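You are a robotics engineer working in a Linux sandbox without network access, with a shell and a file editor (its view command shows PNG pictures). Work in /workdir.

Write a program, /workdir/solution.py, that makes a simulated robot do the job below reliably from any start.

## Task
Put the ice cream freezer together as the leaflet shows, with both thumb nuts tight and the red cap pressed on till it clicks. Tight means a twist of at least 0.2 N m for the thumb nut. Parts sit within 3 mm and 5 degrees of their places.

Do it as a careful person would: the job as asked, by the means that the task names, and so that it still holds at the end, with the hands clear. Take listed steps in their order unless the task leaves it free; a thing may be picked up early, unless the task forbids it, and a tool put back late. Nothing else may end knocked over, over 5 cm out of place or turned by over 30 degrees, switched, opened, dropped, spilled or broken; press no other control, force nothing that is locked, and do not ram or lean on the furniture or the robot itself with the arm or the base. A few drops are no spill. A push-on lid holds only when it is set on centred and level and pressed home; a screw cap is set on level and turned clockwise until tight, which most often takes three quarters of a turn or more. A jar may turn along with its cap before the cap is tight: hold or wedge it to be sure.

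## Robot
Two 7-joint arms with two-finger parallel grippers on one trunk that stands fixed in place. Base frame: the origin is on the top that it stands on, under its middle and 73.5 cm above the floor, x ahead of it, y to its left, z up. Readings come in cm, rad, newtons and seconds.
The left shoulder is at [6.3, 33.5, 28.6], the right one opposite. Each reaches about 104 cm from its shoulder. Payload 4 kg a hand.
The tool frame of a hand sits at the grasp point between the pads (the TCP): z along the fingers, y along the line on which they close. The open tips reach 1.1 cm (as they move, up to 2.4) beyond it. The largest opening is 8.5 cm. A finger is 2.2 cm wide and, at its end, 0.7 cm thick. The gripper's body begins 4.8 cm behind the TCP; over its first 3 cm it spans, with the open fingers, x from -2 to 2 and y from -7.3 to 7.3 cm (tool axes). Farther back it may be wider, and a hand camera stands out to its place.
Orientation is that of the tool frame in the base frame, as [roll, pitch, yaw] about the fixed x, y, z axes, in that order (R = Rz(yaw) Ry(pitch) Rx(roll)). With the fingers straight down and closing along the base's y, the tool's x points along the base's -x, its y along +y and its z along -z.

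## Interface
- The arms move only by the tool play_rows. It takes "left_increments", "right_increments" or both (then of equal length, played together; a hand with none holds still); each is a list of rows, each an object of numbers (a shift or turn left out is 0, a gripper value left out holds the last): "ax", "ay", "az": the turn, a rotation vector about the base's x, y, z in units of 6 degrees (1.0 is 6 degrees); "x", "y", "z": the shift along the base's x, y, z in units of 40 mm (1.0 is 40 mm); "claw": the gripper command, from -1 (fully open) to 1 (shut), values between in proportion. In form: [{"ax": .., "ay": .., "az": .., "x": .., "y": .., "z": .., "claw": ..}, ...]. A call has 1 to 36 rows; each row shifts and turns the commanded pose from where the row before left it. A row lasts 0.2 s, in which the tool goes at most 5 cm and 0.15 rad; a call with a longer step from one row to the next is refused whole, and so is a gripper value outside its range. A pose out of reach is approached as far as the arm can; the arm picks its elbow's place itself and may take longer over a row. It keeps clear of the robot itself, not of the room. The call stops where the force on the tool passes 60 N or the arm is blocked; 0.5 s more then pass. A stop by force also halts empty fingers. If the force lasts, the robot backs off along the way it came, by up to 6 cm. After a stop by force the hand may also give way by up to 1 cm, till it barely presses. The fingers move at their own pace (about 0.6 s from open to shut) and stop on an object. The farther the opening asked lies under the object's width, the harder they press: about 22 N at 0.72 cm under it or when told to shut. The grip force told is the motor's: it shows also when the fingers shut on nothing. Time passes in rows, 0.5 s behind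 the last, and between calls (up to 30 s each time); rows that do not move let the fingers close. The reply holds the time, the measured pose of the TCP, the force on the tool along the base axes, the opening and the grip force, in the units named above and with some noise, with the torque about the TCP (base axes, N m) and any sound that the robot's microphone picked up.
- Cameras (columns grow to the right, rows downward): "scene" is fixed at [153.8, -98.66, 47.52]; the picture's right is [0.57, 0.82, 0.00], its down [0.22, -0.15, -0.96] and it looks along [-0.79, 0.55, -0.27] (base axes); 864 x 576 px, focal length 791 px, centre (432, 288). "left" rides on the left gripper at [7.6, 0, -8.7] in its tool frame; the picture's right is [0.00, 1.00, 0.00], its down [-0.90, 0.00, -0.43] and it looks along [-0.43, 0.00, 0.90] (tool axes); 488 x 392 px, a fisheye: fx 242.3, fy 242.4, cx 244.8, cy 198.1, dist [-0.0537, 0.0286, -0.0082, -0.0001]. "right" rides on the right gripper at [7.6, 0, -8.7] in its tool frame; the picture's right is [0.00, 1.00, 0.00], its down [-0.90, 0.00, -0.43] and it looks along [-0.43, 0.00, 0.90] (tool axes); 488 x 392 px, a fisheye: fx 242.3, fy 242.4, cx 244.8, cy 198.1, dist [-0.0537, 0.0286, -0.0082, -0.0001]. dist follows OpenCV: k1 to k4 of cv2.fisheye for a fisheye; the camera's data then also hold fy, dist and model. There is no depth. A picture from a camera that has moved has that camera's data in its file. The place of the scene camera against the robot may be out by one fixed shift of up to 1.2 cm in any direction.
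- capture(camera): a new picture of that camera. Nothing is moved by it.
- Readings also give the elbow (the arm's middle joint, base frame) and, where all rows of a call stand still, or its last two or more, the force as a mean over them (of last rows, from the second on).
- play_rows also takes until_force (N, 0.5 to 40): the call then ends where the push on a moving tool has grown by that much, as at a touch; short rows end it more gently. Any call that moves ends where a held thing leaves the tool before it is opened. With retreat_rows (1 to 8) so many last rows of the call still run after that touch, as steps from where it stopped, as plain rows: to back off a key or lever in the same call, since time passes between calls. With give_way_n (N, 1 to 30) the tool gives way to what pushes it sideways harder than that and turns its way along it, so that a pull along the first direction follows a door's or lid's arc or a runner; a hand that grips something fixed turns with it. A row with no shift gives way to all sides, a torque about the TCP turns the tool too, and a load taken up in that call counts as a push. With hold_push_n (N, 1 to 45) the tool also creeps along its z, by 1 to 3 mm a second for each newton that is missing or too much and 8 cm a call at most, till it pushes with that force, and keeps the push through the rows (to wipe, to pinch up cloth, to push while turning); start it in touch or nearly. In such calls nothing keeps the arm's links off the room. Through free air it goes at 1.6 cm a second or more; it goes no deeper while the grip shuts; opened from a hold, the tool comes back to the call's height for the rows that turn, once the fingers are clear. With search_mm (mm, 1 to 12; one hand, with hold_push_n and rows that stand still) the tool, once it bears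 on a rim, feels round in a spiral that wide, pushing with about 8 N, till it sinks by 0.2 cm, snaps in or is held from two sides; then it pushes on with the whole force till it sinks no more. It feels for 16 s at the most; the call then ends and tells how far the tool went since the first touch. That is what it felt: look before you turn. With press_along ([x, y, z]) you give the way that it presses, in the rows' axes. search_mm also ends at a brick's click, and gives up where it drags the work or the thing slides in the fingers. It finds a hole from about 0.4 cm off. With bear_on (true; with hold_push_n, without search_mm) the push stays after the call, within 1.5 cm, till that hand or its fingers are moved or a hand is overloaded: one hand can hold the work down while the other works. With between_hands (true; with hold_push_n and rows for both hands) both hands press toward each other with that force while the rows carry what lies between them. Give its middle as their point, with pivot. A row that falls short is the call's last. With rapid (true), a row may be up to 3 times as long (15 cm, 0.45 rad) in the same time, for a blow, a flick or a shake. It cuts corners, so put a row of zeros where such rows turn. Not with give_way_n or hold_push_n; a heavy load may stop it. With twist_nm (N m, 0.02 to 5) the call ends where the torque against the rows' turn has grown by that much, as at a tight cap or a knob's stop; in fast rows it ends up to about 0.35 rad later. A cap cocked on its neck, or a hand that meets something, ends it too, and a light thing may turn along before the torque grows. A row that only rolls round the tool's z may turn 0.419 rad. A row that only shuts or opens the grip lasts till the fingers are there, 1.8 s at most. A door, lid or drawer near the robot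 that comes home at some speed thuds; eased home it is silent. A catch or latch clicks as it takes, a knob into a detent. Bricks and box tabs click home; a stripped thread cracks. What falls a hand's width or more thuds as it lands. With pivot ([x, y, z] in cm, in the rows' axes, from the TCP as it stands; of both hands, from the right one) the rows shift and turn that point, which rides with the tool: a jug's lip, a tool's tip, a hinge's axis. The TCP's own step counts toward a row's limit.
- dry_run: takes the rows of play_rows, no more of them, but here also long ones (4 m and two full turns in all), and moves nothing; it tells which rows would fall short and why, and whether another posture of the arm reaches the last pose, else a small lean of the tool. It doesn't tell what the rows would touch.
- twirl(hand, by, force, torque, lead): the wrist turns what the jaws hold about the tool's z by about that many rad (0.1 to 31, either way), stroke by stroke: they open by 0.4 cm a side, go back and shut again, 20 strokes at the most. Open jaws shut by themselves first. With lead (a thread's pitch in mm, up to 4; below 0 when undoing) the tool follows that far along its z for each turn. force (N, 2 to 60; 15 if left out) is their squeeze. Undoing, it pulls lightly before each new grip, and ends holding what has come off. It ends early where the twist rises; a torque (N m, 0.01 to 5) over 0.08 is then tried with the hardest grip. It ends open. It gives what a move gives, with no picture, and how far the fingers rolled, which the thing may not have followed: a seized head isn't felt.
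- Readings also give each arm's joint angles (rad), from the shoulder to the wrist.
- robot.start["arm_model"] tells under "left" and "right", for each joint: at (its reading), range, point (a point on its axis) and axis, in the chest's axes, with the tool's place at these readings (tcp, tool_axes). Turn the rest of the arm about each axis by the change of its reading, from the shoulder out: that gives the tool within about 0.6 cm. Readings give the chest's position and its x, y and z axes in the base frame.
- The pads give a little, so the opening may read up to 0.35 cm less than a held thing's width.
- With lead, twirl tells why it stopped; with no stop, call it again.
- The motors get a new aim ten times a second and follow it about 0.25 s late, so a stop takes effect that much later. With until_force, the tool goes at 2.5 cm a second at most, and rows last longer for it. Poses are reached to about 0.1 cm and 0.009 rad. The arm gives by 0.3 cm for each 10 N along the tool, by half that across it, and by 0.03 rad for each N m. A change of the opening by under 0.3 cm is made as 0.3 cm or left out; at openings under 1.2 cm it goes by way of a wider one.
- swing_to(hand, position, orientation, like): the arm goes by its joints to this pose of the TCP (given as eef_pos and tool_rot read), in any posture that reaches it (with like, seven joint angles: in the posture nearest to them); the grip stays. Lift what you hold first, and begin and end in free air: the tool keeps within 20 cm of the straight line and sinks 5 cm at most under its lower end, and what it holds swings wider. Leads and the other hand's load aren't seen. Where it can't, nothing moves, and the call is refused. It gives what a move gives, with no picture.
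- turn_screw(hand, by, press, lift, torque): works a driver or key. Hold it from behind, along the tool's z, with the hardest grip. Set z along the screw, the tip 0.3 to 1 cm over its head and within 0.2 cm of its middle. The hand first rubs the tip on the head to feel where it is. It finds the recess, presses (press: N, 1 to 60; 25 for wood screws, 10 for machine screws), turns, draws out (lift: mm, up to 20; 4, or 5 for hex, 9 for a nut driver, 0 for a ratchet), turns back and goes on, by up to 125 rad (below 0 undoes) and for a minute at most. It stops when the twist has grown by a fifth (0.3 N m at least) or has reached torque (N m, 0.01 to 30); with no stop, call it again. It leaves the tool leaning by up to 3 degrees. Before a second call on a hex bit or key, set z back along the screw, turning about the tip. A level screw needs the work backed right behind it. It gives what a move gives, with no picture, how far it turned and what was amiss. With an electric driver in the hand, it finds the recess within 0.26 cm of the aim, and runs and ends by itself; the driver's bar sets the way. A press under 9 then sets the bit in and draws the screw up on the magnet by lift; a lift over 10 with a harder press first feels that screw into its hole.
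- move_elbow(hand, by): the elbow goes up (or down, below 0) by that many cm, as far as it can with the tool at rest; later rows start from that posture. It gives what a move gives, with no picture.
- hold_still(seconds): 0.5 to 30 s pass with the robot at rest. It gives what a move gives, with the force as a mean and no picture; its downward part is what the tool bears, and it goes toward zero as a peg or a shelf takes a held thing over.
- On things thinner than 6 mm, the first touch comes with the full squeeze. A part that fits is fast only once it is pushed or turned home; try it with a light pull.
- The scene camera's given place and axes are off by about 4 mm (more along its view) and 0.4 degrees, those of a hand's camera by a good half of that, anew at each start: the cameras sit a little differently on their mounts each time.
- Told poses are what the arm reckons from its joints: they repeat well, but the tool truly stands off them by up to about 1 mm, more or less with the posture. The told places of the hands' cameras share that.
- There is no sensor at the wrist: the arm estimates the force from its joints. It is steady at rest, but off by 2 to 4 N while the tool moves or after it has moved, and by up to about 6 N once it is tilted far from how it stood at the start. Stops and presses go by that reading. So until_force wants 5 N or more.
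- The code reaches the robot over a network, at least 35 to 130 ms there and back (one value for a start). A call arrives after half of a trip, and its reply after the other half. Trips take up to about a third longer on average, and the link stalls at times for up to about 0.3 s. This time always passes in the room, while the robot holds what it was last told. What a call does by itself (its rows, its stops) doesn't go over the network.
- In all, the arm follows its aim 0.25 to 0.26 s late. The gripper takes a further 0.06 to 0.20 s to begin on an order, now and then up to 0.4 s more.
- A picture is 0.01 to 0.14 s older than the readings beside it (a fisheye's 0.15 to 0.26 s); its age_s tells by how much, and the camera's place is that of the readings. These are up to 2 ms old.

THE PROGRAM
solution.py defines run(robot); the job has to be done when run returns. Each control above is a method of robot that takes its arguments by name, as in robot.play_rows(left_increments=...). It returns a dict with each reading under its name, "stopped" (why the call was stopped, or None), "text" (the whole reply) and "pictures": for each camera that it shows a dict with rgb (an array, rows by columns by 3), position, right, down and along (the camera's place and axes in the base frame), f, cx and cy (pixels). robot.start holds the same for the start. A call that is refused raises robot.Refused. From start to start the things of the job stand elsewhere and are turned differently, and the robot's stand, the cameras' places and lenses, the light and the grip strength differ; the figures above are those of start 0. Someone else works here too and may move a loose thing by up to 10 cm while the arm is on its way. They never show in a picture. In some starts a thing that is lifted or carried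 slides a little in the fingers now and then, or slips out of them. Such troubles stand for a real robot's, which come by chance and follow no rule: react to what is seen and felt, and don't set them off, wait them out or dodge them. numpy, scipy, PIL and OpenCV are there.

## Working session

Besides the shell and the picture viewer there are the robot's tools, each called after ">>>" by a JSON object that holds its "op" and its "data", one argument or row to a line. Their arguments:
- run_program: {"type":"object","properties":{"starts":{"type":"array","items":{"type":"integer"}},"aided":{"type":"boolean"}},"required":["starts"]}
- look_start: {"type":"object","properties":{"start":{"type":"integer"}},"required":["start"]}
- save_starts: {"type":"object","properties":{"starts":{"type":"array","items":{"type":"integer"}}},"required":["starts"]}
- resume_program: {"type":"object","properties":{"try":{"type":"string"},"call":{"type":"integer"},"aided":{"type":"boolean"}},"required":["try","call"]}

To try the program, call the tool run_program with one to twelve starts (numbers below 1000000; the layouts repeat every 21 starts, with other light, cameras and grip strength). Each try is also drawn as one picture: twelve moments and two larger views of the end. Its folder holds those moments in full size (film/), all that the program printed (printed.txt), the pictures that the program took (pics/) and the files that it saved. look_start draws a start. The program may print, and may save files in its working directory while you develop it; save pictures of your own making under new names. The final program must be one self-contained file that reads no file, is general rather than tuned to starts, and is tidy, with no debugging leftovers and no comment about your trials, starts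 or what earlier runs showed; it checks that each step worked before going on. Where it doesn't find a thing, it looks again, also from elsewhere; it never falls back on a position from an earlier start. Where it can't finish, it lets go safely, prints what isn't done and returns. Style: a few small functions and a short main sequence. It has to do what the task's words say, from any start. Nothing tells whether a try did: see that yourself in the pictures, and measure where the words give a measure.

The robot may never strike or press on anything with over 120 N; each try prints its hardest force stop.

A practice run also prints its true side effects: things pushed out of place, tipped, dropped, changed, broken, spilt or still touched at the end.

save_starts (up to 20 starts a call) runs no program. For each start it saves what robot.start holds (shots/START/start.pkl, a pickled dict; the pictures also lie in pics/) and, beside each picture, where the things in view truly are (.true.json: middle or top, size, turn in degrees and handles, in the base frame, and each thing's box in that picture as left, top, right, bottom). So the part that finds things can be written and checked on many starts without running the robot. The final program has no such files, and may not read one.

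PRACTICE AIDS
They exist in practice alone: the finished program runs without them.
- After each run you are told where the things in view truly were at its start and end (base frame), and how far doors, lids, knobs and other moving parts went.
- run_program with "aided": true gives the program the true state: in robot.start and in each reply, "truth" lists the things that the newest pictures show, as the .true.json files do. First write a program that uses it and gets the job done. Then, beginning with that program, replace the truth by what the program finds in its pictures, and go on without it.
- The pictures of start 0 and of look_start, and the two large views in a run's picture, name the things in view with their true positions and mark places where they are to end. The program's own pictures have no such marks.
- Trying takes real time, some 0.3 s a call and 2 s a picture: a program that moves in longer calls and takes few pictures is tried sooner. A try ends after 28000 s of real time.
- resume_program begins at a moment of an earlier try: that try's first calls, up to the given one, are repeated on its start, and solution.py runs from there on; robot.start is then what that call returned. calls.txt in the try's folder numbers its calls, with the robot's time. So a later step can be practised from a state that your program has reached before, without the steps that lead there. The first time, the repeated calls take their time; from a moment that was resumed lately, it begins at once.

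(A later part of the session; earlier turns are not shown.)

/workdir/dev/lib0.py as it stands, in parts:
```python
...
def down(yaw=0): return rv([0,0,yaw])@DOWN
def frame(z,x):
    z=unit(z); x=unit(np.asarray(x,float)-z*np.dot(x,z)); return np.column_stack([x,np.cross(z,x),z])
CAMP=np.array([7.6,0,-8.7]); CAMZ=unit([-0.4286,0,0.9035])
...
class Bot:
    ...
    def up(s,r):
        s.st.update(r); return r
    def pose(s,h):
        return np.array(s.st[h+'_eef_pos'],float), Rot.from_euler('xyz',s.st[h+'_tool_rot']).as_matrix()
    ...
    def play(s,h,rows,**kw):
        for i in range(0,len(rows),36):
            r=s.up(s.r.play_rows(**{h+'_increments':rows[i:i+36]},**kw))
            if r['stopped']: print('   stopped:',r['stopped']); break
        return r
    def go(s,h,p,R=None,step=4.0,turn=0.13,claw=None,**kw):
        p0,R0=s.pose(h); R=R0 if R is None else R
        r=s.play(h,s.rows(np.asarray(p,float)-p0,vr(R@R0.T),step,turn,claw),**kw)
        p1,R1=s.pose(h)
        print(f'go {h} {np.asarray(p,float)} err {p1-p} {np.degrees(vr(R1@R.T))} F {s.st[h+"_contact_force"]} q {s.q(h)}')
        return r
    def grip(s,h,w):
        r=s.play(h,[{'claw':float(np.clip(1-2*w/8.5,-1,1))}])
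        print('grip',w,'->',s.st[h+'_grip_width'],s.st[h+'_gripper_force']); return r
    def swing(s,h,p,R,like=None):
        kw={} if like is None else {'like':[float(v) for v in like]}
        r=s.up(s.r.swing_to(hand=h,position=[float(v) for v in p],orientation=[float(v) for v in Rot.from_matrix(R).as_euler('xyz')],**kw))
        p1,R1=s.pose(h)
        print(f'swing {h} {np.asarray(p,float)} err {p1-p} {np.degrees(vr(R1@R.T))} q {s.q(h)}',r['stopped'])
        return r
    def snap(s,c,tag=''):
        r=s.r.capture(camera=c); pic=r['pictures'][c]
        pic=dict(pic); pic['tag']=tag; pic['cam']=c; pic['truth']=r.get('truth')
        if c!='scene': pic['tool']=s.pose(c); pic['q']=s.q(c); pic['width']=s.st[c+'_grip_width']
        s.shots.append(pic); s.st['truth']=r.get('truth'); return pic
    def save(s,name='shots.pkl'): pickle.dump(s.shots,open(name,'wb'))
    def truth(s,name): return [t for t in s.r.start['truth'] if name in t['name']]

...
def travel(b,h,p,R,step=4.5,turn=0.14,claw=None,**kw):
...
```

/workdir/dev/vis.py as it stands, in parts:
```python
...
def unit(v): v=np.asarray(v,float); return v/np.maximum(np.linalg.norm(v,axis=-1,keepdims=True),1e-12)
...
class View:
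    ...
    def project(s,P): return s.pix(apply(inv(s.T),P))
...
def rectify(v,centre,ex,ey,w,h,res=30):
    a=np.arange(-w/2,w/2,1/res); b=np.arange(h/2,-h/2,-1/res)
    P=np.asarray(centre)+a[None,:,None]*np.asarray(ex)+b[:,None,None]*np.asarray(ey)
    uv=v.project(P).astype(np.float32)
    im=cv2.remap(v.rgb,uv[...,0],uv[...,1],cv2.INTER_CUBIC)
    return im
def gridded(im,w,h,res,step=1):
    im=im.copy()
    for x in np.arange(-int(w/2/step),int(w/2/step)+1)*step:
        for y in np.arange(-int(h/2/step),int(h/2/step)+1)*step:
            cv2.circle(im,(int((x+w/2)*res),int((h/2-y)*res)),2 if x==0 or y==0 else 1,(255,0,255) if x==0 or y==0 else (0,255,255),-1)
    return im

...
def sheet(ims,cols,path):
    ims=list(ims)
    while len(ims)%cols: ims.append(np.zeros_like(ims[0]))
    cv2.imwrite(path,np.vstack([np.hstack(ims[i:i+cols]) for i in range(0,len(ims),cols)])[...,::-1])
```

```bash
cd /workdir; cut -c1-200 runs/008_start9/printed.txt
```

```text
go left [35. 30. 42.] err [0.   0.   0.05] [-0.125 -0.    -0.   ] F [-0.5, -0.6, 0.9] q [-0.206 -0.047 -0.283  1.539 -0.016  1.648  3.063]
go right [ 35. -45.  36.] err [-0.02  0.01  0.03] [-0.172  0.229  0.068] F [-0.3, -0.2, 0.0] q [-1.288  0.042 -0.922  1.663  0.038  1.452 -2.779]
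travel right [ 62. -27.  30.] err [-0.08 -0.05 -0.03] [-0.206  0.401  0.115] F [-0.3, 0.0, 0.3] q [-0.335  0.946 -1.381  0.953  0.953  1.794 -0.623] plan [ 0.119  0.633  0.031  0.988 -0.019  1.521 -0.
go right [ 65. -27.  12.] err [ 0.03 -0.02  0.03] [-0.091  0.057 -0.229] F [-1.9, 0.5, 0.4] q [-0.368  1.176 -1.278  1.166  1.093  1.48  -0.719]
after hold [ 0.   -0.02  0.07]
go right [ 65. -27.  12.] err [ 0.   -0.02 -0.02] [-0.091  0.    -0.229] F [-2.1, 0.7, 0.0] q [-0.37   1.175 -1.278  1.171  1.093  1.477 -0.723]
go right [ 65. -27.  12.] err [-0.02  0.01 -0.02] [ 0.378 -0.171  0.287] F [-0.9, 0.2, -0.6] q [-0.377  1.176 -1.283  1.176  1.093  1.47  -0.714]
go right [ 65. -27.  12.] err [0.02 0.04 0.06] [-0.091  0.    -0.229] F [1.5, 0.1, 0.0] q [-0.368  1.173 -1.278  1.169  1.091  1.477 -0.723]
go right [ 65. -27.  12.] err [ 0.   -0.04 -0.05] [-0.091 -0.115  0.286] F [1.0, 1.2, 1.6] q [-0.372  1.175 -1.278  1.173  1.093  1.473 -0.714]
step 0.02 [0.   0.01 0.  ] [ 0.   -0.03 -0.05] [1.1, 1.2, 1.4]
step 0.02 [0. 0. 0.] [ 0.   -0.03 -0.05] [1.1, 1.2, 1.5]
step 0.02 [ 0.08 -0.03 -0.02] [ 0.08 -0.06 -0.07] [0.0, 1.0, 1.4]
step 0.02 [0.   0.   0.01] [ 0.08 -0.06 -0.06] [0.1, 1.0, 1.4]
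step 0.05 [0. 0. 0.] [ 0.08 -0.06 -0.06] [0.1, 1.0, 1.4]
step 0.05 [0.15 0.06 0.01] [ 0.23  0.   -0.05] [-0.3, -0.3, 0.8]
step 0.1 [0.03 0.   0.03] [ 0.26  0.   -0.02] [0.3, -0.3, 1.3]
step 0.1 [ 0.12 -0.04 -0.02] [ 0.38 -0.04 -0.04] [0.1, 0.0, 1.0]
step -0.02 [0.   0.   0.01] [ 0.38 -0.04 -0.03] [0.0, 0.0, 1.1]
step -0.02 [0. 0. 0.] [ 0.38 -0.04 -0.03] [0.0, 0.0, 1.0]
step -0.05 [-0.1   0.    0.03] [ 0.28 -0.04  0.  ] [-0.2, -0.4, 1.3]
step -0.05 [ 0.    0.01 -0.02] [ 0.28 -0.03 -0.02] [-0.2, -0.3, 1.2]
step -0.1 [-0.1   0.03  0.01] [ 0.18  0.   -0.01] [0.0, 0.2, 0.3]
step -0.1 [-0.12 -0.05  0.  ] [ 0.06 -0.05 -0.01] [0.4, 0.2, 0.4]
grip 8.5 -> 8.52 0.0
grip 6 -> 6.0 0.0
grip 4 -> 4.0 0.1
grip 3 -> 3.0 0.1
grip 2 -> 2.0 0.1
grip 1 -> 1.0 0.1
grip 0 -> 0.0 18.1
grip 0 -> 0.0 18.1
go right [ 65. -27.   5.] err [0.01 0.07 0.01] [-0.091  0.172 -0.172] F [0.2, 1.1, 1.6] q [-0.372  1.267 -1.227  1.227  1.161  1.372 -0.764]
   stopped: stopped in row 11 (right hand): the force on the tool changed by as much as was asked; the commanded pose now lies on the row's line, as far along as the tool got
go right [ 65.  -27.    1.5] err [0.   0.06 2.14] [-0.091  0.172 -0.172] F [-0.6, 1.0, 1.9] q [-0.368  1.283 -1.208  1.234  1.168  1.346 -0.768]
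touch 0 [ 65.   -26.94   3.64] [-0.6, 1.0, 1.9] time_s: 44.4
left_eef_pos: [34.97, 29.9, 42.05]
left_tool_rot: [3.141, 0.0, -3.14]
left_contact_force: [-1.0, -0.2, 1.0]
left_wrist_torque: [0.21, -0.16, 0.04]
left_grip_width: 8.52
left_gripper_force: 0.1
left_joint angles: [-0.204, -0.045, -0.284, 1.539, -0.014, 1.648, 3.06]
left_elbow: [3.8, 33.0
go right [ 65. -27.   6.] err [-0.01 -0.03  0.  ] [ 0.207 -0.286  0.344] F [1.5, 0.7, -1.1] q [-0.379  1.244 -1.222  1.236  1.14   1.363 -0.749]
grip 2.6 -> 2.6 0.1
go right [ 65. -27.   5.] err [-0.03 -0.03 -0.04] [-0.091  0.287 -0.172] F [-0.8, 0.0, 1.2] q [-0.368  1.258 -1.206  1.225  1.141  1.36  -0.756]
   stopped: stopped in row 10 (right hand): the force on the tool changed by as much as was asked; the commanded pose now lies on the row's line, as far along as the tool got
go right [ 65.  -27.    1.5] err [0.01 0.02 2.13] [-0.091  0.287 -0.172] F [-0.1, 0.0, 2.1] q [-0.368  1.281 -1.206  1.232  1.164  1.346 -0.764]
touch 2.6 [ 65.01 -26.98   3.63] [-0.1, 0.0, 2.1] 
go right [ 65. -27.   6.] err [-0.09  0.01  0.02] [ 0.32  -0.402 -0.171] F [-0.3, -0.5, -0.1] q [-0.379  1.241 -1.218  1.239  1.138  1.36  -0.759]
grip 5 -> 5.0 0.1
go right [ 65. -27.   5.] err [ 0.03  0.01 -0.07] [-0.091  0.229 -0.229] F [1.0, -0.7, 1.4] q [-0.368  1.257 -1.203  1.225  1.14   1.356 -0.754]
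   stopped: stopped in row 11 (right hand): the force on the tool changed by as much as was asked; the commanded pose now lies on the row's line, as far along as the tool got
go right [ 65.  -27.    1.5] err [0.07 0.01 1.84] [-0.023  0.229 -0.229] F [-1.8, -1.5, 0.7] q [-0.368  1.285 -1.201  1.234  1.166  1.337 -0.764]
touch 5 [ 65.07 -26.99   3.34] [-1.8, -1.5, 0.7] 
go right [ 65. -27.   6.] err [-0.06 -0.04 -0.02] [ 0.322 -0.4    0.402] F [-1.2, -0.5, 0.0] q [-0.38   1.241 -1.216  1.239  1.136  1.356 -0.747]
grip 8.5 -> 8.48 0.2
go right [ 65. -27.   5.] err [-0.05  0.09 -0.06] [-0.206 -0.172 -0.058] F [-0.6, -0.9, 2.1] q [-0.368  1.251 -1.199  1.239  1.143  1.346 -0.763]
   stopped: stopped in row 18 (right hand): the force on the tool changed by as much as was asked; the commanded pose now lies on the row's line, as far along as the tool got
go right [ 65.  -27.    1.5] err [0.03 0.08 0.82] [ 0.024  0.229 -0.115] F [1.0, -0.3, 2.4] q [-0.367  1.293 -1.183  1.239  1.168  1.316 -0.768]
touch 8.5 [ 65.03 -26.92   2.32] [1.0, -0.3, 2.4] 
go right [ 65. -27.   6.] err [ 0.   -0.06  0.02] [-0.091  0.115 -0.115] F [1.1, -1.2, 1.4] q [-0.368  1.234 -1.199  1.225  1.119  1.361 -0.745]
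go right [ 60. -27.  30.] err [-0.07  0.05 -0.01] [ 0.091 -0.115 -0.115] F [-0.2, 0.2, 1.0] q [-0.391  0.908 -1.386  1.061  0.906  1.744 -0.668]
swing left [40.  5. 42.] err [-0.07  0.01 -0.03] [-0.006 -0.016  0.049] q [ 2.142 -1.     0.899  2.323  1.574  0.571  2.208] None
centre [ 50.797 -15.394  41.022]
travel right [ 50.797 -15.394  33.022] err [ 0.023 -0.006  0.068] [ 0.084 -0.085  0.115] F [-1.6, -0.3, 1.3] q [-0.26   0.829 -1.525  1.23   0.85   1.765 -0.534] plan [ 0.351  0.413 -0.032  1.259  0.0
grip 8.5 -> 8.48 0.0
travel right [ 50.797 -15.394  33.022] err [-0.047  0.004  0.048] [-0.198  0.128 -0.298] F [-0.1, -0.1, 1.1] q [-0.208  0.649 -1.162  1.232  0.59   1.613 -1.925] plan [ 0.259  0.422 -0.182  1.254  0.0
grip 8.5 -> 8.48 0.2
travel right [ 50.797 -15.394  33.022] err [-0.037 -0.006  0.028] [-0.198  0.128 -0.069] F [-0.2, 0.2, 0.9] q [-0.208  0.649 -1.164  1.232  0.59   1.613 -1.922] plan [ 0.259  0.422 -0.182  1.254  0.07
grip 2.6 -> 2.64 0.0
travel right [ 50.797 -15.394  33.022] err [-0.027 -0.016 -0.002] [ 0.35  -0.047  0.045] F [0.3, 0.8, 0.5] q [-0.218  0.648 -1.166  1.239  0.585  1.602 -1.916] plan [ 0.259  0.422 -0.182  1.254  0.075
grip 0 -> 0.0 16.7
travel right [ 50.797 -15.394  33.022] err [-0.017  0.034 -0.032] [0.195 0.001 0.126] F [1.3, 0.3, -0.6] q [-0.26   0.871 -1.597  1.236  0.902  1.801  0.998] plan [ 0.446  0.411  0.119  1.263 -0.048  
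grip 5 -> 4.96 0.0
```

```bash
cd /workdir; cat > tools/hand.py <<'E'
import sys; sys.path.insert(0,'/workdir/dev')
from vis import *
S=pickle.load(open('/workdir/runs/008_start9/shots.pkl','rb'))
H=[s for s in S if s['tag']=='hand' and s['cam']=='left']
ims=[]
for s in H[:4]:
    v=View(s); p,R=s['other']; d=unit(v.T[:3,3]-p)
    ax=0 if abs(d@R[:,0])<abs(d@R[:,1]) else 1
    im=rectify(v,p-R[:,2]*12,R[:,ax],-R[:,2],24,40,20)
    im=np.clip(255*(im/255.)**0.6,0,255).astype(np.uint8)
    ims.append(gridded(im,24,40,20,2)); print(ax,d@R)
sheet(ims,4,'/workdir/tmp/a.png')
G=[s for s in S if s['tag']=='grip']
sheet([np.clip(255*(g['rgb']/255.)**0.6,0,255).astype(np.uint8) for g in G]+[[s for s in S if s['cam']=='scene'][0]['rgb'][:392,200:688]],4,'/workdir/tmp/b.png')
E
python3 tools/hand.py
```

```text
0 [-0.002 -0.99  -0.138]
1 [-0.99   0.002 -0.143]
1 [-0.99   0.001 -0.143]
1 [-0.991 -0.001 -0.137]
```

View /workdir/tmp/a.png

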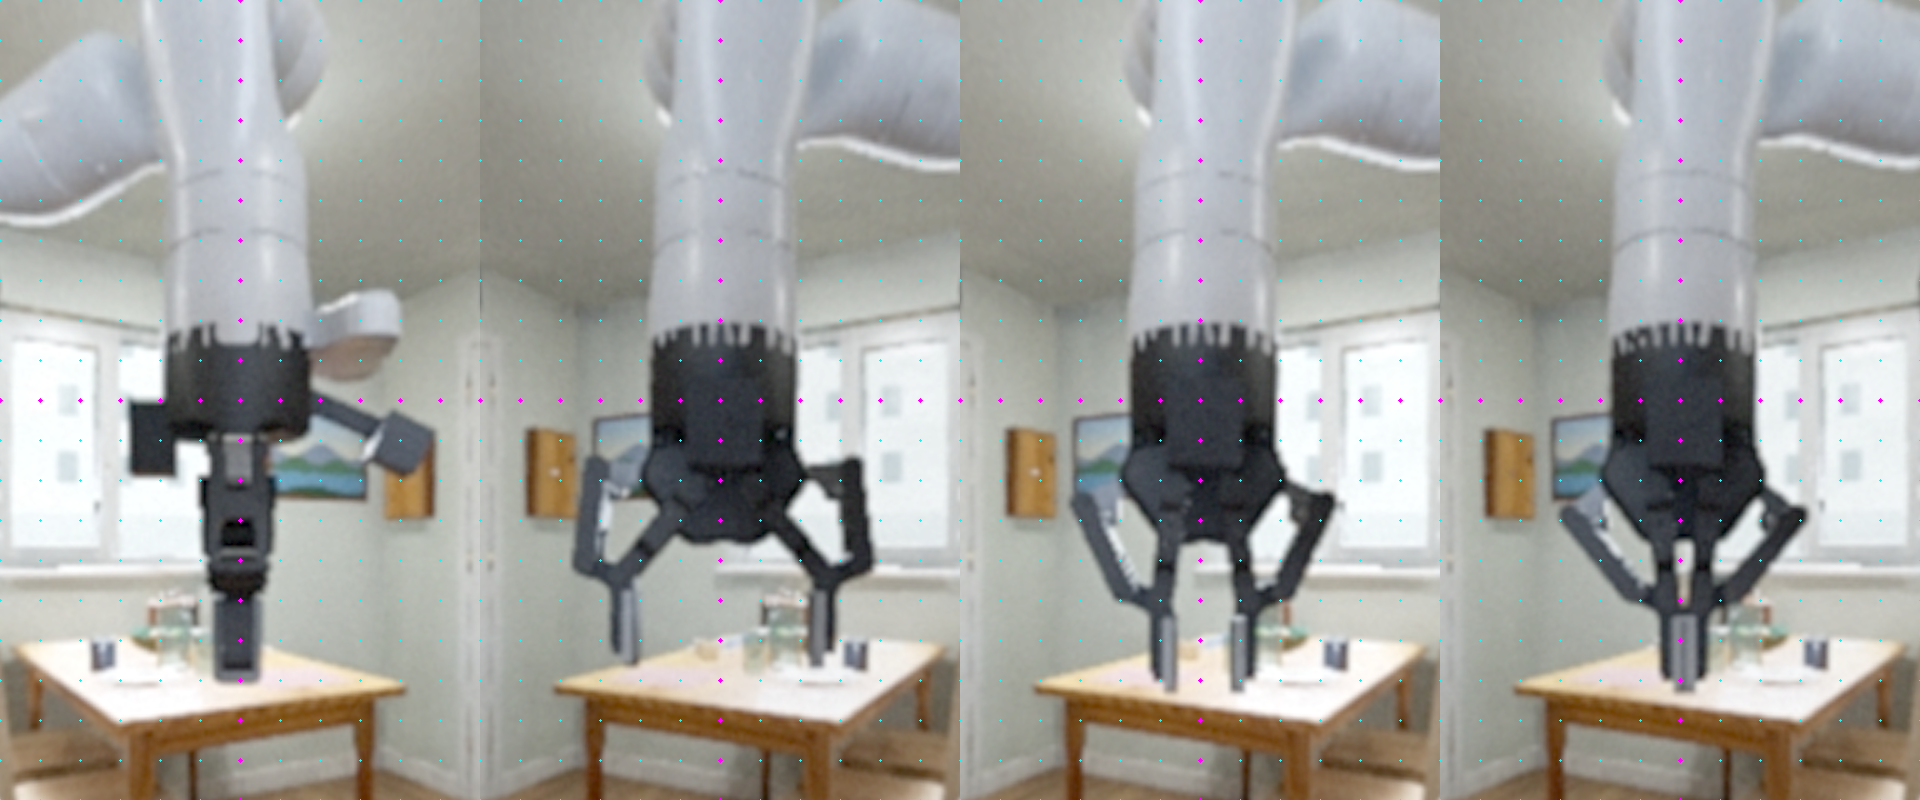

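View /workdir/tmp/b.png

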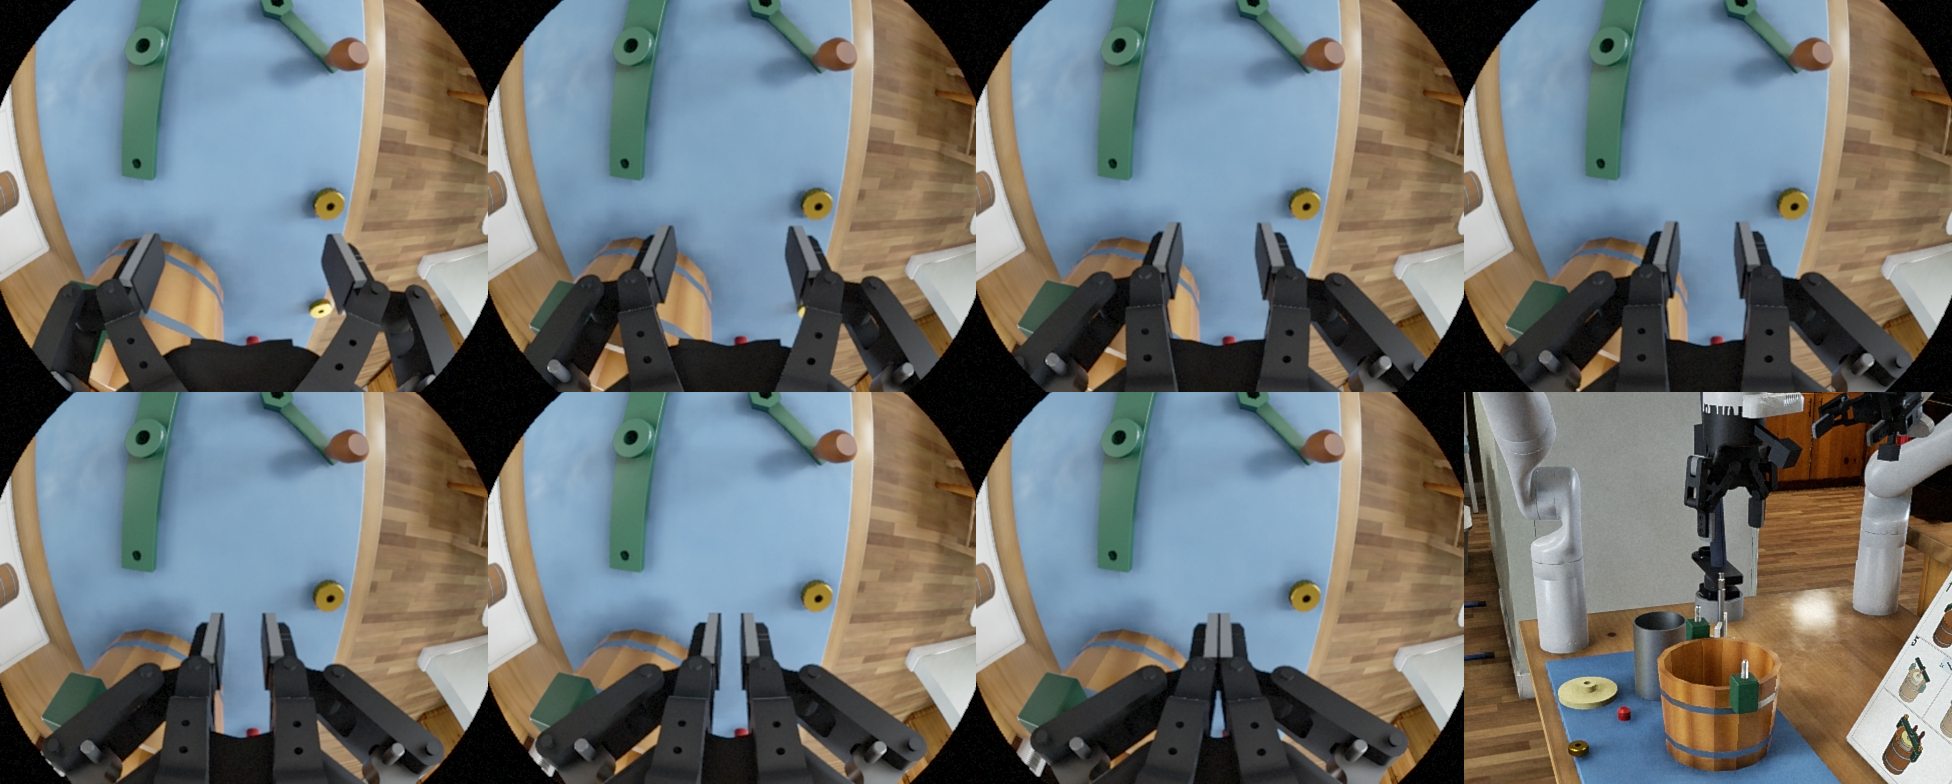

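```bash
cd /workdir; cat >> dev/lib0.py <<'E'

def say(b,r,h='right'):
    skip=('left_','right_','chest','time_s','left joints','right joints')
    print('     >',' | '.join(l for l in r['text'].split('\n') if not l.startswith(skip)),'pos',b.pose(h)[0],'F',b.st[h+'_contact_force'],'T',b.st[h+'_wrist_torque'],'w',b.st[h+'_grip_width'],b.st[h+'_gripper_force'],'t',b.st['time_s'])
def look(b,c,tag):
    b.up(b.r.hold_still(seconds=0.5)); p=b.snap(c,tag); p['other']=b.pose('right'); p['ow']=b.st['right_grip_width']; return p
def tell(b,*names):
    p=b.snap('scene','scene')
    for t in p['truth']:
        if any(n in t['name'] for n in names): print('   truth',t['name'],t['centre'],t['yaw'],t['tilt'],t['foot_top_z'])
E
cat > solution.py <<'E'
import sys; sys.path.insert(0,'/workdir/dev')
from lib0 import *
def run(robot):
    b=Bot(robot); h='right'
    T=lambda n,i=0: np.array(b.truth(n)[i]['centre'])
    Y=lambda n,i=0: np.radians(b.truth(n)[i]['yaw'])
    b.go('left',[35,30,42]); b.go(h,[35,-45,36])
    Rl=frame([0.45,-0.85,-0.35],[0,0,-1]); pl=np.array([40,8,36.]); b.swing('left',pl,Rl)
    cam=pl+Rl@CAMP; lk=Rl@CAMZ; hz=unit(lk*[1,1,0]); side=np.cross([0,0,1],hz)
    tub=T('tub')*[1,1,0]; Z=np.array([0,0,1.])
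    def pick(name,p,R,w,safe=30):
        p0=b.pose(h)[0]; b.go(h,[p0[0],p0[1],max(p0[2],safe)])
        b.grip(h,w); travel(b,h,[p[0],p[1],safe if p[0]<70 else 18],R); b.go(h,p+3*Z,R); look(b,h,name+' pre'); b.go(h,p,R,step=1,until_force=8); b.go(h,p,R)
        say(b,b.grip(h,0)); look(b,h,name+' grip'); b.go(h,p+3*Z,R,step=1); b.go(h,[p[0],p[1],safe if p[0]<70 else 18],R); look(b,h,name+' held'); say(b,b.st)
    def show(name,dist,up,tilt=35):
        c=cam+lk*dist+up*Z
        p0,R0=b.pose(h)
        travel(b,h,[min(p0[0],62),p0[1],38],R0)
        for R in (frame(-Z,hz),frame(-Z*np.cos(np.radians(tilt))-hz*np.sin(np.radians(tilt)),hz+0.2*side),frame(-Z,side)):
            travel(b,h,c,R); look(b,'left',name+' side')
        travel(b,h,c,R0)
    def put(name,p,R,above,force=8):
        travel(b,h,p+above*Z,R); b.go(h,p+above*Z,R); look(b,h,name+' above')
        say(b,b.go(h,p-0.5*Z,R,step=0.5,until_force=force)); look(b,h,name+' down')
    def leave(name,w,*names):
        b.grip(h,w); p,R=b.pose(h); b.go(h,p+8*Z); look(b,h,name+' left'); tell(b,*names)
    try:
        R=down(np.pi); off=np.array([0,-4.15,0])
        pick('can',T('can')*[1,1,0]+off+13.2*Z,R,3,34); show('can',25,6,20)
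        put('can',tub+off+14.2*Z,R,18); leave('can',2.5,'can','tub')
        R=down(np.pi+Y('dasher'))
        pick('dasher',T('dasher')*[1,1,0]+18.2*Z,R,3,38); show('dasher',20,10,15)
        put('dasher',tub+19.5*Z,down(np.pi),16); leave('dasher',3,'dasher','can','tub')
        R=down(np.pi)
        pick('lid',T('lid')*[1,1,0]+4.9*Z,R,5,30); show('lid',21,4)
        put('lid',tub+17.6*Z,R,10); leave('lid',4,'dasher','can','tub','lid')
    except Exception as e: print(repr(e))
    b.save()
E
```

```text
(no output)
```

>>> {"op": "run_program", "data": {
  "starts": [9],
  "aided": true
}}

```text
start 9: the program ran to its end; ended at 155 s after 118 calls; force stops 3, the hardest at 130 N; side effects: none; picture: runs/009_start9/film.png
truly, at the start (base frame, cm): pine freezer tub middle [51.2, -17.1, 10.0], turned 0.0 degrees; cream can middle [32.2, -20.7, 7.3], turned 0.0 degrees; dasher middle [29.6, -9.6, 10.3], turned -29.0 degrees; can lid middle [30.9, -32.6, 2.4], turned 75.0 degrees; top bridge middle [76.8, -19.6, 2.3], turned 170.0 degrees; freezer crank middle [77.9, -31.7, 4.1], turned -134.0 degrees; thumb nut middle [48.4, -36.9, 2.0], turned 162.0 degrees; thumb nut middle [63.3, -34.7, 2.0], turned 159.0 degrees; crank cap middle [40.1, -28.6, 2.1], turned -119.0 degrees; leaflet middle [75.1, 11.9, 13.3], turned 1.0 degrees; blue pastry board middle [51.2, -21.1, 0.6], turned 0.0 degrees
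truly, at the end (base frame, cm): pine freezer tub middle [51.2, -17.1, 10.0], turned 0.0 degrees; cream can middle [32.8, -28.3, 8.2], turned 3.0 degrees; dasher middle [51.1, -17.2, 11.7], turned 0.0 degrees; can lid middle [30.3, -34.4, 2.4], turned 76.0 degrees; top bridge middle [76.8, -19.6, 2.3], turned 170.0 degrees; freezer crank middle [77.9, -31.7, 4.1], turned -134.0 degrees; thumb nut middle [48.4, -36.9, 2.0], turned 162.0 degrees; thumb nut middle [63.3, -34.7, 2.0], turned 159.0 degrees; crank cap middle [40.1, -28.6, 2.1], turned -119.0 degrees; blue pastry board middle [51.2, -21.1, 0.6], turned 0.0 degrees; mill crank middle [43.0, 45.9, 39.7], turned to 0.0 degrees (shut 0.0, open 360.0); leaflet middle [75.1, 11.9, 13.3], turned 1.0 degrees
truly, parts that move: mill crank turns from 0 (shut) to 360 (open) degrees: 0 at the start, 0 to 0 on the way, 0 at the end
d in row 5 (right hand): the force on the tool passed its limit at 84 N (the readings are from after the stop); the commanded pose is now the measured one
go right [ 30.9 -32.6   7.9] err [1.42 1.47 5.01] [ 0.78 -1.09  0.41] F [0.5, 3.7, 11.8] q [-0.68  0.31 -0.88  2.33  0.4   0.63 -0.5 ]
go right [ 30.9 -32.6  30. ] err [-0.15 -0.11 -0.19] [-0.32 -0.17 -0.12] F [-0.6, 1.1, -1.3] q [-1.1  -0.2  -0.9   1.98 -0.15  1.28  0.25]
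     > stops so far: 3, the hardest at 130 N pos [ 30.74 -32.67  29.95] F [0.0, 0.3, -1.2] T [-0.08, 0.05, 0.03] w 7.2 0.0 t 127.1
travel right [ 30.74 -32.67  38.  ] err [ 0.   -0.02 -0.01] [-0.11 -0.11  0.06] F [-2.0, 0.1, -1.0] q [-1.09 -0.24 -0.81  1.75 -0.17  1.56  0.29] plan [-0.   -0.16 -0.01  1.77  0.    1.53 -0.01]
travel right [44.74 -0.96 37.8 ] err [-0.02  0.01  0.05] [0.3  0.05 0.22] F [-0.7, -0.6, 0.9] q [-1.94 -0.75 -1.7   1.   -0.8   1.9  -1.21] plan [ 0.63  0.47 -0.11  1.02  0.05  1.65 -1.81]
travel right [44.74 -0.96 37.8 ] err [-0.    0.04  0.06] [ 0.21 -0.13 -0.15] F [1.6, -2.3, 1.7] q [-2.32 -0.61 -2.11  1.2  -1.05  1.92 -0.84] plan [ 0.15  0.48 -0.31  1.21 -0.47  1.52 -1.24]
travel right [44.74 -0.96 37.8 ] err [-0.05  0.04 -0.09] [-0.   -0.19 -0.11] F [-0.3, -0.1, 1.0] q [-2.03 -0.59 -2.15  1.01 -0.49  1.75  0.18] plan [ 0.71  0.47  0.05  1.02 -0.02  1.65 -0.19]
travel right [44.74 -0.96 37.8 ] err [-0.03 -0.04  0.06] [-0.23  0.   -0.  ] F [0.6, 0.6, 1.5] q [-2.01 -0.62 -2.06  0.99 -0.55  1.79 -0.27] plan [ 0.78  0.47  0.17  1.02 -0.07  1.66 -0.64]
travel right [ 51.2 -17.1  27.6] err [0.07 0.08 0.04] [0.44 0.   0.23] F [-1.3, 0.4, 1.5] q [-2.24 -0.62 -2.04  1.38 -0.56  1.46  0.18] plan [ 0.38  0.43  0.08  1.41 -0.03  1.31 -0.31]
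go right [ 51.2 -17.1  27.6] err [ 0.03 -0.1  -0.1 ] [-0.02  0.23 -0.29] F [-0.9, 1.4, -0.8] q [-2.24 -0.63 -2.04  1.38 -0.56  1.46  0.17]
go right [ 51.2 -17.1  17.1] err [-0.01 -0.05 -0.09] [-0.21  0.    0.  ] F [-1.3, 0.0, -0.1] q [-2.25 -0.73 -2.12  1.58 -0.66  1.21  0.27]
     > stops so far: 3, the hardest at 130 N pos [ 51.19 -17.15  17.01] F [-1.3, 0.0, -0.1] T [0.06, -0.14, 0.09] w 7.2 0.0 t 150.7
grip 4 -> 4.0 0.0
go right [ 51.2  -17.15  25.04] err [-0.02  0.02  0.06] [ 0.   -0.23  0.11] F [0.3, 0.4, -0.4] q [-2.24 -0.64 -2.06  1.44 -0.56  1.39  0.18]
   truth pine freezer tub [51.2, -17.1, 10.0] 0.0 0 [1.2, 18.8]
   truth cream can [32.8, -28.3, 8.2] 3.0 18 [0.8, 15.7]
   truth dasher [51.1, -17.2, 11.7] 0.0 0 [2.6, 20.8]
   truth can lid [30.3, -34.4, 2.4] 76.0 0 [1.2, 3.5]
```

```bash
cd /workdir; grep -v -E "^(go|travel)" runs/009_start9/printed.txt | cut -c1-330; cat > tools/shots.py <<'E'
import sys; sys.path.insert(0,'/workdir/dev')
from vis import *
S=pickle.load(open(sys.argv[1]+'/shots.pkl','rb')); keys=sys.argv[3:]; half=int(sys.argv[2])
ims=[]
for i,s in enumerate(S):
    if s['cam']!='scene' and any(k in s['tag'] for k in keys):
        im=s['rgb']
        if half:
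            v=View(s); p,R=s.get('other',s['tool']); c=v.project(p+R[:,2]*(2 if half<90 else 6))
            sc=400/(2*half); im=cv2.warpAffine(im,np.array([[sc,0,200-sc*c[0]],[0,sc,200-sc*c[1]]]),(400,400),flags=cv2.INTER_CUBIC)
        im=im[::-1,::-1].copy() if s['cam']=='left' else im.copy()
        cv2.putText(im,f"{i} {s['tag']}",(4,14),0,0.5,(255,255,0),1); ims.append(im)
sheet(ims,4 if not half else 5 if len(ims)>9 else 3,'/workdir/tmp/a.png')
E
python3 tools/shots.py runs/009_start9 100 side
```

```text
swing left [40.  8. 36.] err [ 0.07  0.01 -0.03] [-0.03 -0.09  0.33] q [ 2.01 -1.    1.1   2.47  1.92  0.36  2.  ] None
grip 3 -> 3.0 0.1
grip 0 -> 0.32 19.8
     >  pos [ 32.24 -24.87  13.26] F [-1.3, -0.2, 2.7] T [-0.05, -0.25, -0.03] w 0.32 19.8 t 28.1
   stopped: stopped in row 5 (right hand): the held thing left the tool; the commanded pose is now the measured one
     >  pos [ 32.21 -24.82  31.3 ] F [-0.8, 0.9, 0.4] T [0.0, -0.09, 0.03] w 0.0 18.5 t 32.7
     >  pos [ 51.19 -21.22  13.7 ] F [-1.0, -0.5, 1.5] T [0.17, -0.26, 0.08] w 0.0 18.1 t 57.1
grip 2.5 -> 2.48 0.1
   truth pine freezer tub [51.2, -17.1, 10.0] 0.0 0 [1.2, 18.8]
   truth cream can [32.6, -28.2, 8.3] 2.0 18 [0.8, 15.7]
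   truth can lid [30.3, -34.3, 2.4] 76.0 0 [1.2, 3.5]
grip 3 -> 3.0 0.0
grip 0 -> 1.08 23.2
     >  pos [29.53 -9.61 18.25] F [-0.8, 0.5, 1.6] T [-0.05, -0.18, 0.17] w 1.08 23.2 t 73.3
     >  pos [29.6  -9.59 37.99] F [-0.1, 0.3, -1.4] T [0.09, -0.08, -0.01] w 1.08 22.6 t 78.2
   stopped: stopped in row 34 (right hand): the force on the tool changed by as much as was asked; the commanded pose now lies on the row's line, as far along as the tool got
     > stopped in row 34 (right hand): the force on the tool changed by as much as was asked; the commanded pose now lies on the row's line, as far along as the tool got pos [ 51.21 -17.09  19.68] F [-1.0, -0.7, 1.7] T [0.11, -0.13, 0.13] w 1.08 23.3 t 100.7
grip 3 -> 3.0 0.0
   truth pine freezer tub [51.2, -17.1, 10.0] 0.0 0 [1.2, 18.8]
   truth cream can [32.6, -28.2, 8.3] 2.0 18 [0.8, 15.7]
   truth dasher [51.1, -17.2, 11.7] 0.0 0 [2.6, 20.8]
   truth can lid [30.3, -34.3, 2.4] 76.0 0 [1.2, 3.5]
grip 5 -> 5.0 0.2
   stopped: stopped in row 5 (right hand): the force on the tool passed its limit at 60 N (the readings are from after the stop); the commanded pose is now the measured one
   stopped: stopped in row 2 (right hand): the force on the tool changed by as much as was asked; the commanded pose now lies on the row's line, as far along as the tool got
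   stopped: stopped in row 4 (right hand): the force on the tool passed its limit at 130 N (the readings are from after the stop); the commanded pose is now the measured one
grip 0 -> 5.72 1.8
     > stops so far: 2, the hardest at 130 N pos [ 32.03 -31.83  13.03] F [0.3, 1.4, 4.8] T [-0.15, 0.07, -0.03] w 5.72 1.8 t 120.9
   stopped: stopped in row 5 (right hand): the force on the tool passed its limit at 84 N (the readings are from after the stop); the commanded pose is now the measured one
     > stops so far: 3, the hardest at 130 N pos [ 30.74 -32.67  29.95] F [0.0, 0.3, -1.2] T [-0.08, 0.05, 0.03] w 7.2 0.0 t 127.1
     > stops so far: 3, the hardest at 130 N pos [ 51.19 -17.15  17.01] F [-1.3, 0.0, -0.1] T [0.06, -0.14, 0.09] w 7.2 0.0 t 150.7
grip 4 -> 4.0 0.0
   truth pine freezer tub [51.2, -17.1, 10.0] 0.0 0 [1.2, 18.8]
   truth cream can [32.8, -28.3, 8.2] 3.0 18 [0.8, 15.7]
   truth dasher [51.1, -17.2, 11.7] 0.0 0 [2.6, 20.8]
   truth can lid [30.3, -34.4, 2.4] 76.0 0 [1.2, 3.5]
```

View /workdir/tmp/a.png

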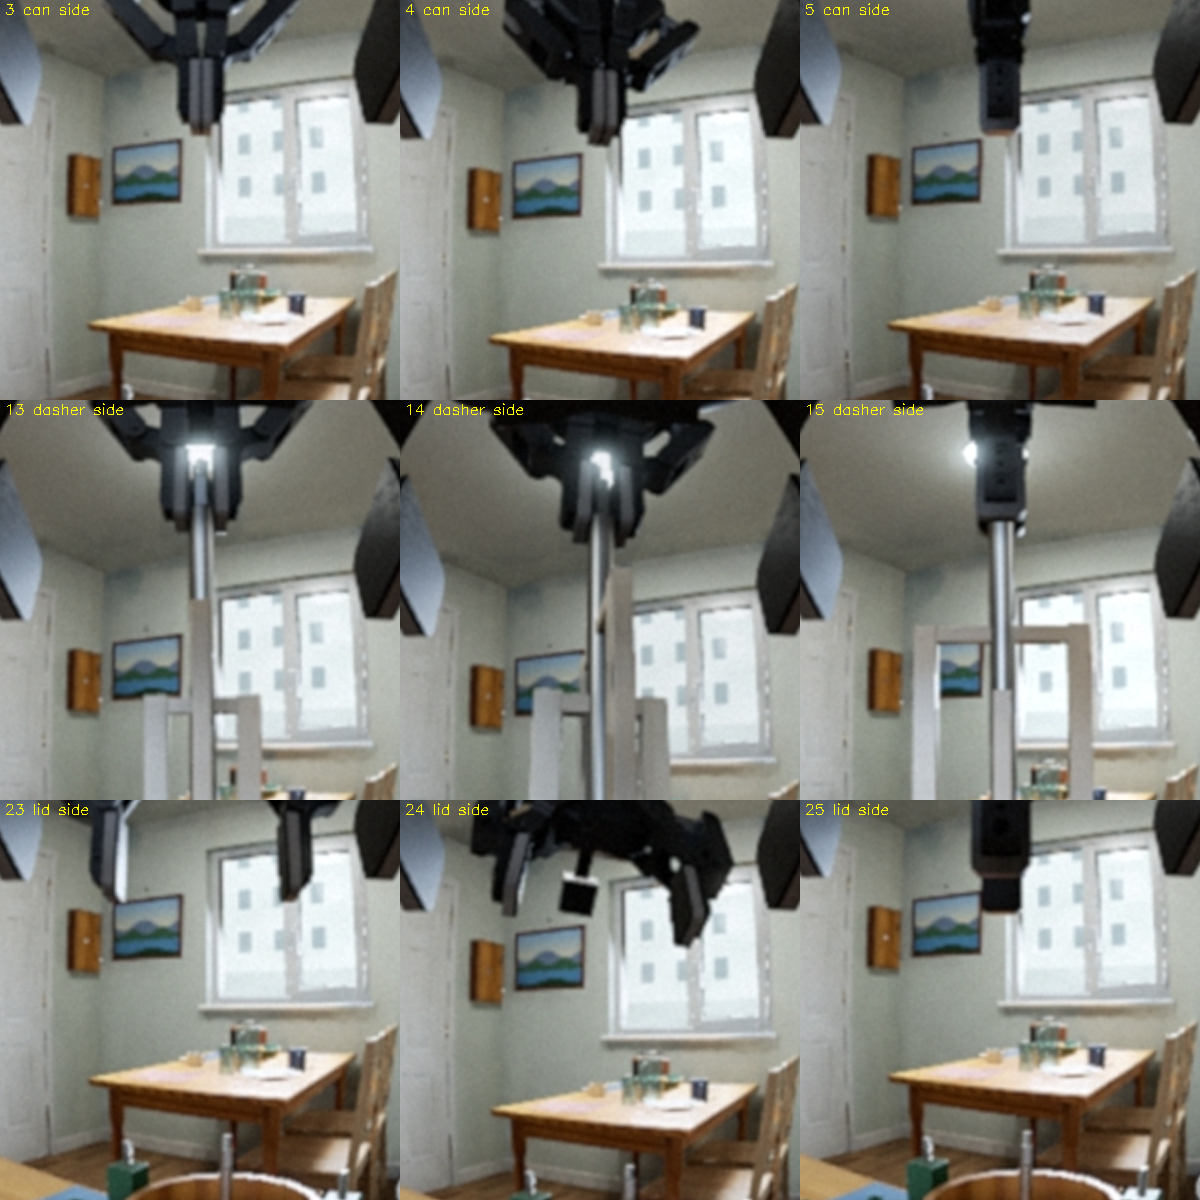

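```bash
cd /workdir; sed -n 4,22p runs/009_start9/printed.txt | cut -c1-200; python3 tools/shots.py runs/009_start9 0 "can pre" "can grip" "can held" "dasher pre" "dasher grip" "dasher held" "dasher above" "dasher down"; sed -n 5,22p runs/009_start9/calls.txt
```

```text
go right [ 34.97 -45.08  35.99] err [0.05 0.1  0.  ] [ 0.   -0.    0.13] F [-0.7, 0.2, -0.4] q [-1.29  0.04 -0.92  1.67  0.03  1.45 -2.77]
grip 3 -> 3.0 0.1
travel right [ 32.2  -24.85  34.  ] err [ 0.04  0.05 -0.09] [-0.32  0.11  0.23] F [1.1, -1.9, 1.1] q [-0.77 -0.11 -0.94  1.81 -0.08  1.4  -0.15] plan [ 0.33 -0.08  0.03  1.83  0.    1.39 -0.3 ]
go right [ 32.2  -24.85  16.2 ] err [-0.01  0.06  0.07] [ 0.03  0.11 -0.52] F [0.1, 0.4, 0.9] q [-0.53  0.27 -0.98  2.23  0.32  0.79 -0.67]
go right [ 32.2  -24.85  13.2 ] err [ 0.01 -0.01 -0.06] [ 0.49 -0.11  0.  ] F [-0.2, 0.6, 0.6] q [-0.43  0.35 -0.89  2.28  0.42  0.67 -0.76]
go right [ 32.2  -24.85  13.2 ] err [ 0.03 -0.02  0.06] [ 0.03 -0.   -0.11] F [-1.3, 0.6, 1.1] q [-0.42  0.35 -0.89  2.28  0.43  0.69 -0.77]
grip 0 -> 0.32 19.8
     >  pos [ 32.24 -24.87  13.26] F [-1.3, -0.2, 2.7] T [-0.05, -0.25, -0.03] w 0.32 19.8 t 28.1
go right [ 32.2  -24.85  16.2 ] err [-0.11  0.03 -0.08] [-0.09 -0.    0.4 ] F [-0.9, 1.3, -1.3] q [-0.51  0.27 -0.96  2.23  0.32  0.78 -0.65]
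   stopped: stopped in row 5 (right hand): the held thing left the tool; the commanded pose is now the measured one
go right [ 32.2  -24.85  34.  ] err [ 0.01  0.04 -2.69] [ 0.32 -0.4  -0.11] F [-0.1, -0.6, -0.1] q [-0.86 -0.11 -1.02  1.89 -0.1   1.31 -0.13]
     >  pos [ 32.21 -24.82  31.3 ] F [-0.8, 0.9, 0.4] T [0.0, -0.09, 0.03] w 0.0 18.5 t 32.7
travel right [ 32.21 -24.82  38.  ] err [0.03 0.02 0.05] [-0.   -0.11  0.11] F [-1.0, -0.4, -0.6] q [-0.84 -0.16 -0.93  1.7  -0.13  1.53 -0.08] plan [ 0.33 -0.1   0.03  1.72 -0.    1.51 -0.3 ]
travel right [46.6  -4.47 40.18] err [-0.01  0.02 -0.05] [-0.11 -0.03 -0.12] F [0.7, -1.4, -0.6] q [ 0.29  0.53 -0.67  0.95  0.33  1.76 -1.92] plan [ 0.55  0.46 -0.12  0.96  0.05  1.72 -1.73]
travel right [46.6  -4.47 40.18] err [-0.05  0.02  0.09] [-0.01 -0.08 -0.01] F [1.0, -2.5, 1.2] q [ 0.    0.55 -0.81  1.02  0.05  1.64 -1.58] plan [ 0.26  0.46 -0.25  1.03 -0.24  1.66 -1.38]
travel right [46.6  -4.47 40.18] err [ 0.07 -0.03 -0.04] [-0.42  0.23  0.12] F [0.7, -1.0, 0.8] q [ 0.18  0.62 -1.02  0.93  0.54  1.83 -0.47] plan [ 0.63  0.46  0.03  0.96 -0.01  1.72 -0.11]
travel right [46.6  -4.47 40.18] err [ 0.01 -0.06  0.06] [ 0.17 -0.12 -0.06] F [1.5, 0.3, -0.5] q [ 0.2   0.57 -0.9   0.96  0.45  1.77 -0.92] plan [ 0.69  0.45  0.15  0.98 -0.06  1.71 -0.57]
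travel right [ 51.2  -21.25  32.2 ] err [ 0.06 -0.02 -0.08] [ 0.21  0.23 -0.12] F [1.3, -0.1, 1.6] q [-0.3   0.54 -0.95  1.31  0.43  1.5  -0.61] plan [ 0.29  0.38  0.06  1.34 -0.02  1.43 -0.23]
go right [ 51.2  -21.25  32.2 ] err [-0.06  0.01  0.01] [-0.09 -0.4  -0.11] F [-0.4, 0.4, 0.9] q [-0.3   0.53 -0.95  1.32  0.43  1.49 -0.62]
5 16.1 s play_rows
6 21.2 s play_rows
7 22.8 s play_rows
8 24.0 s hold_still
9 24.1 s capture
10 26.1 s play_rows
11 26.9 s play_rows
12 28.1 s play_rows
13 29.2 s hold_still
14 29.2 s capture
15 30.4 s play_rows
16 31.7 s play_rows
17 32.7 s hold_still
18 32.8 s capture
19 33.7 s play_rows
20 36.6 s play_rows
21 37.7 s hold_still
22 37.7 s capture
```

View /workdir/tmp/a.png

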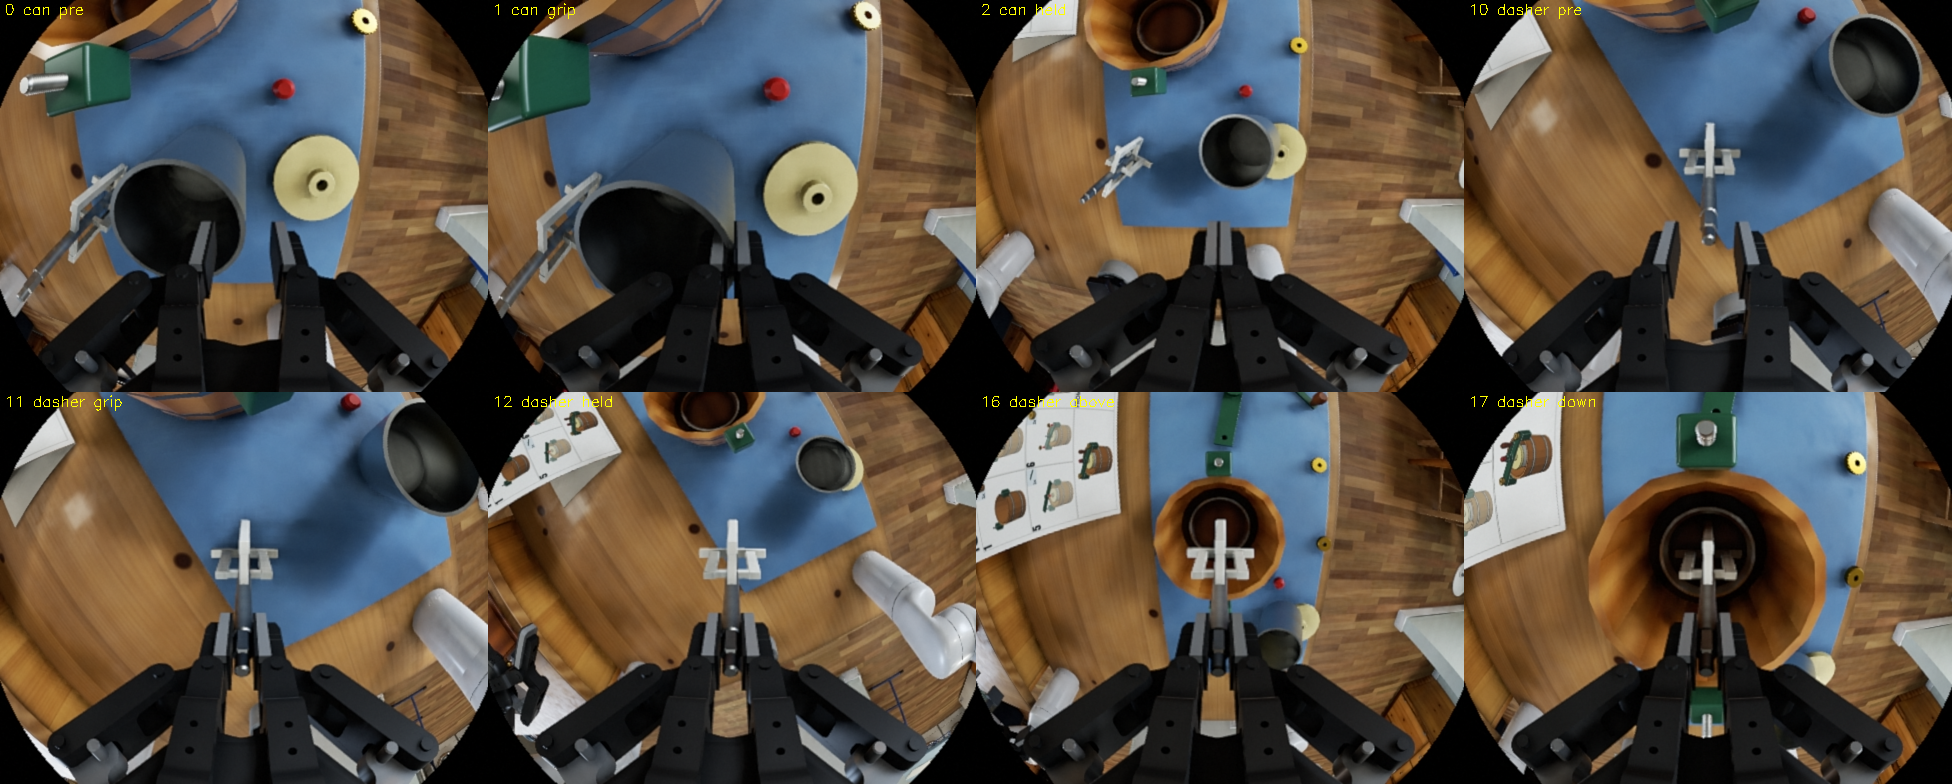

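```bash
cd /workdir; python3 - <<'E'
s=open('dev/lib0.py').read()
s=s.replace("""if r['stopped']: print('   stopped:',r['stopped']); break""","""if r['stopped']:
                print('   stopped:',r['stopped'])
                if 'as was asked' not in r['stopped'] and not kw: raise RuntimeError('stop')
                break""")
open('dev/lib0.py','w').write(s)
E
```

```text
(no output)
```

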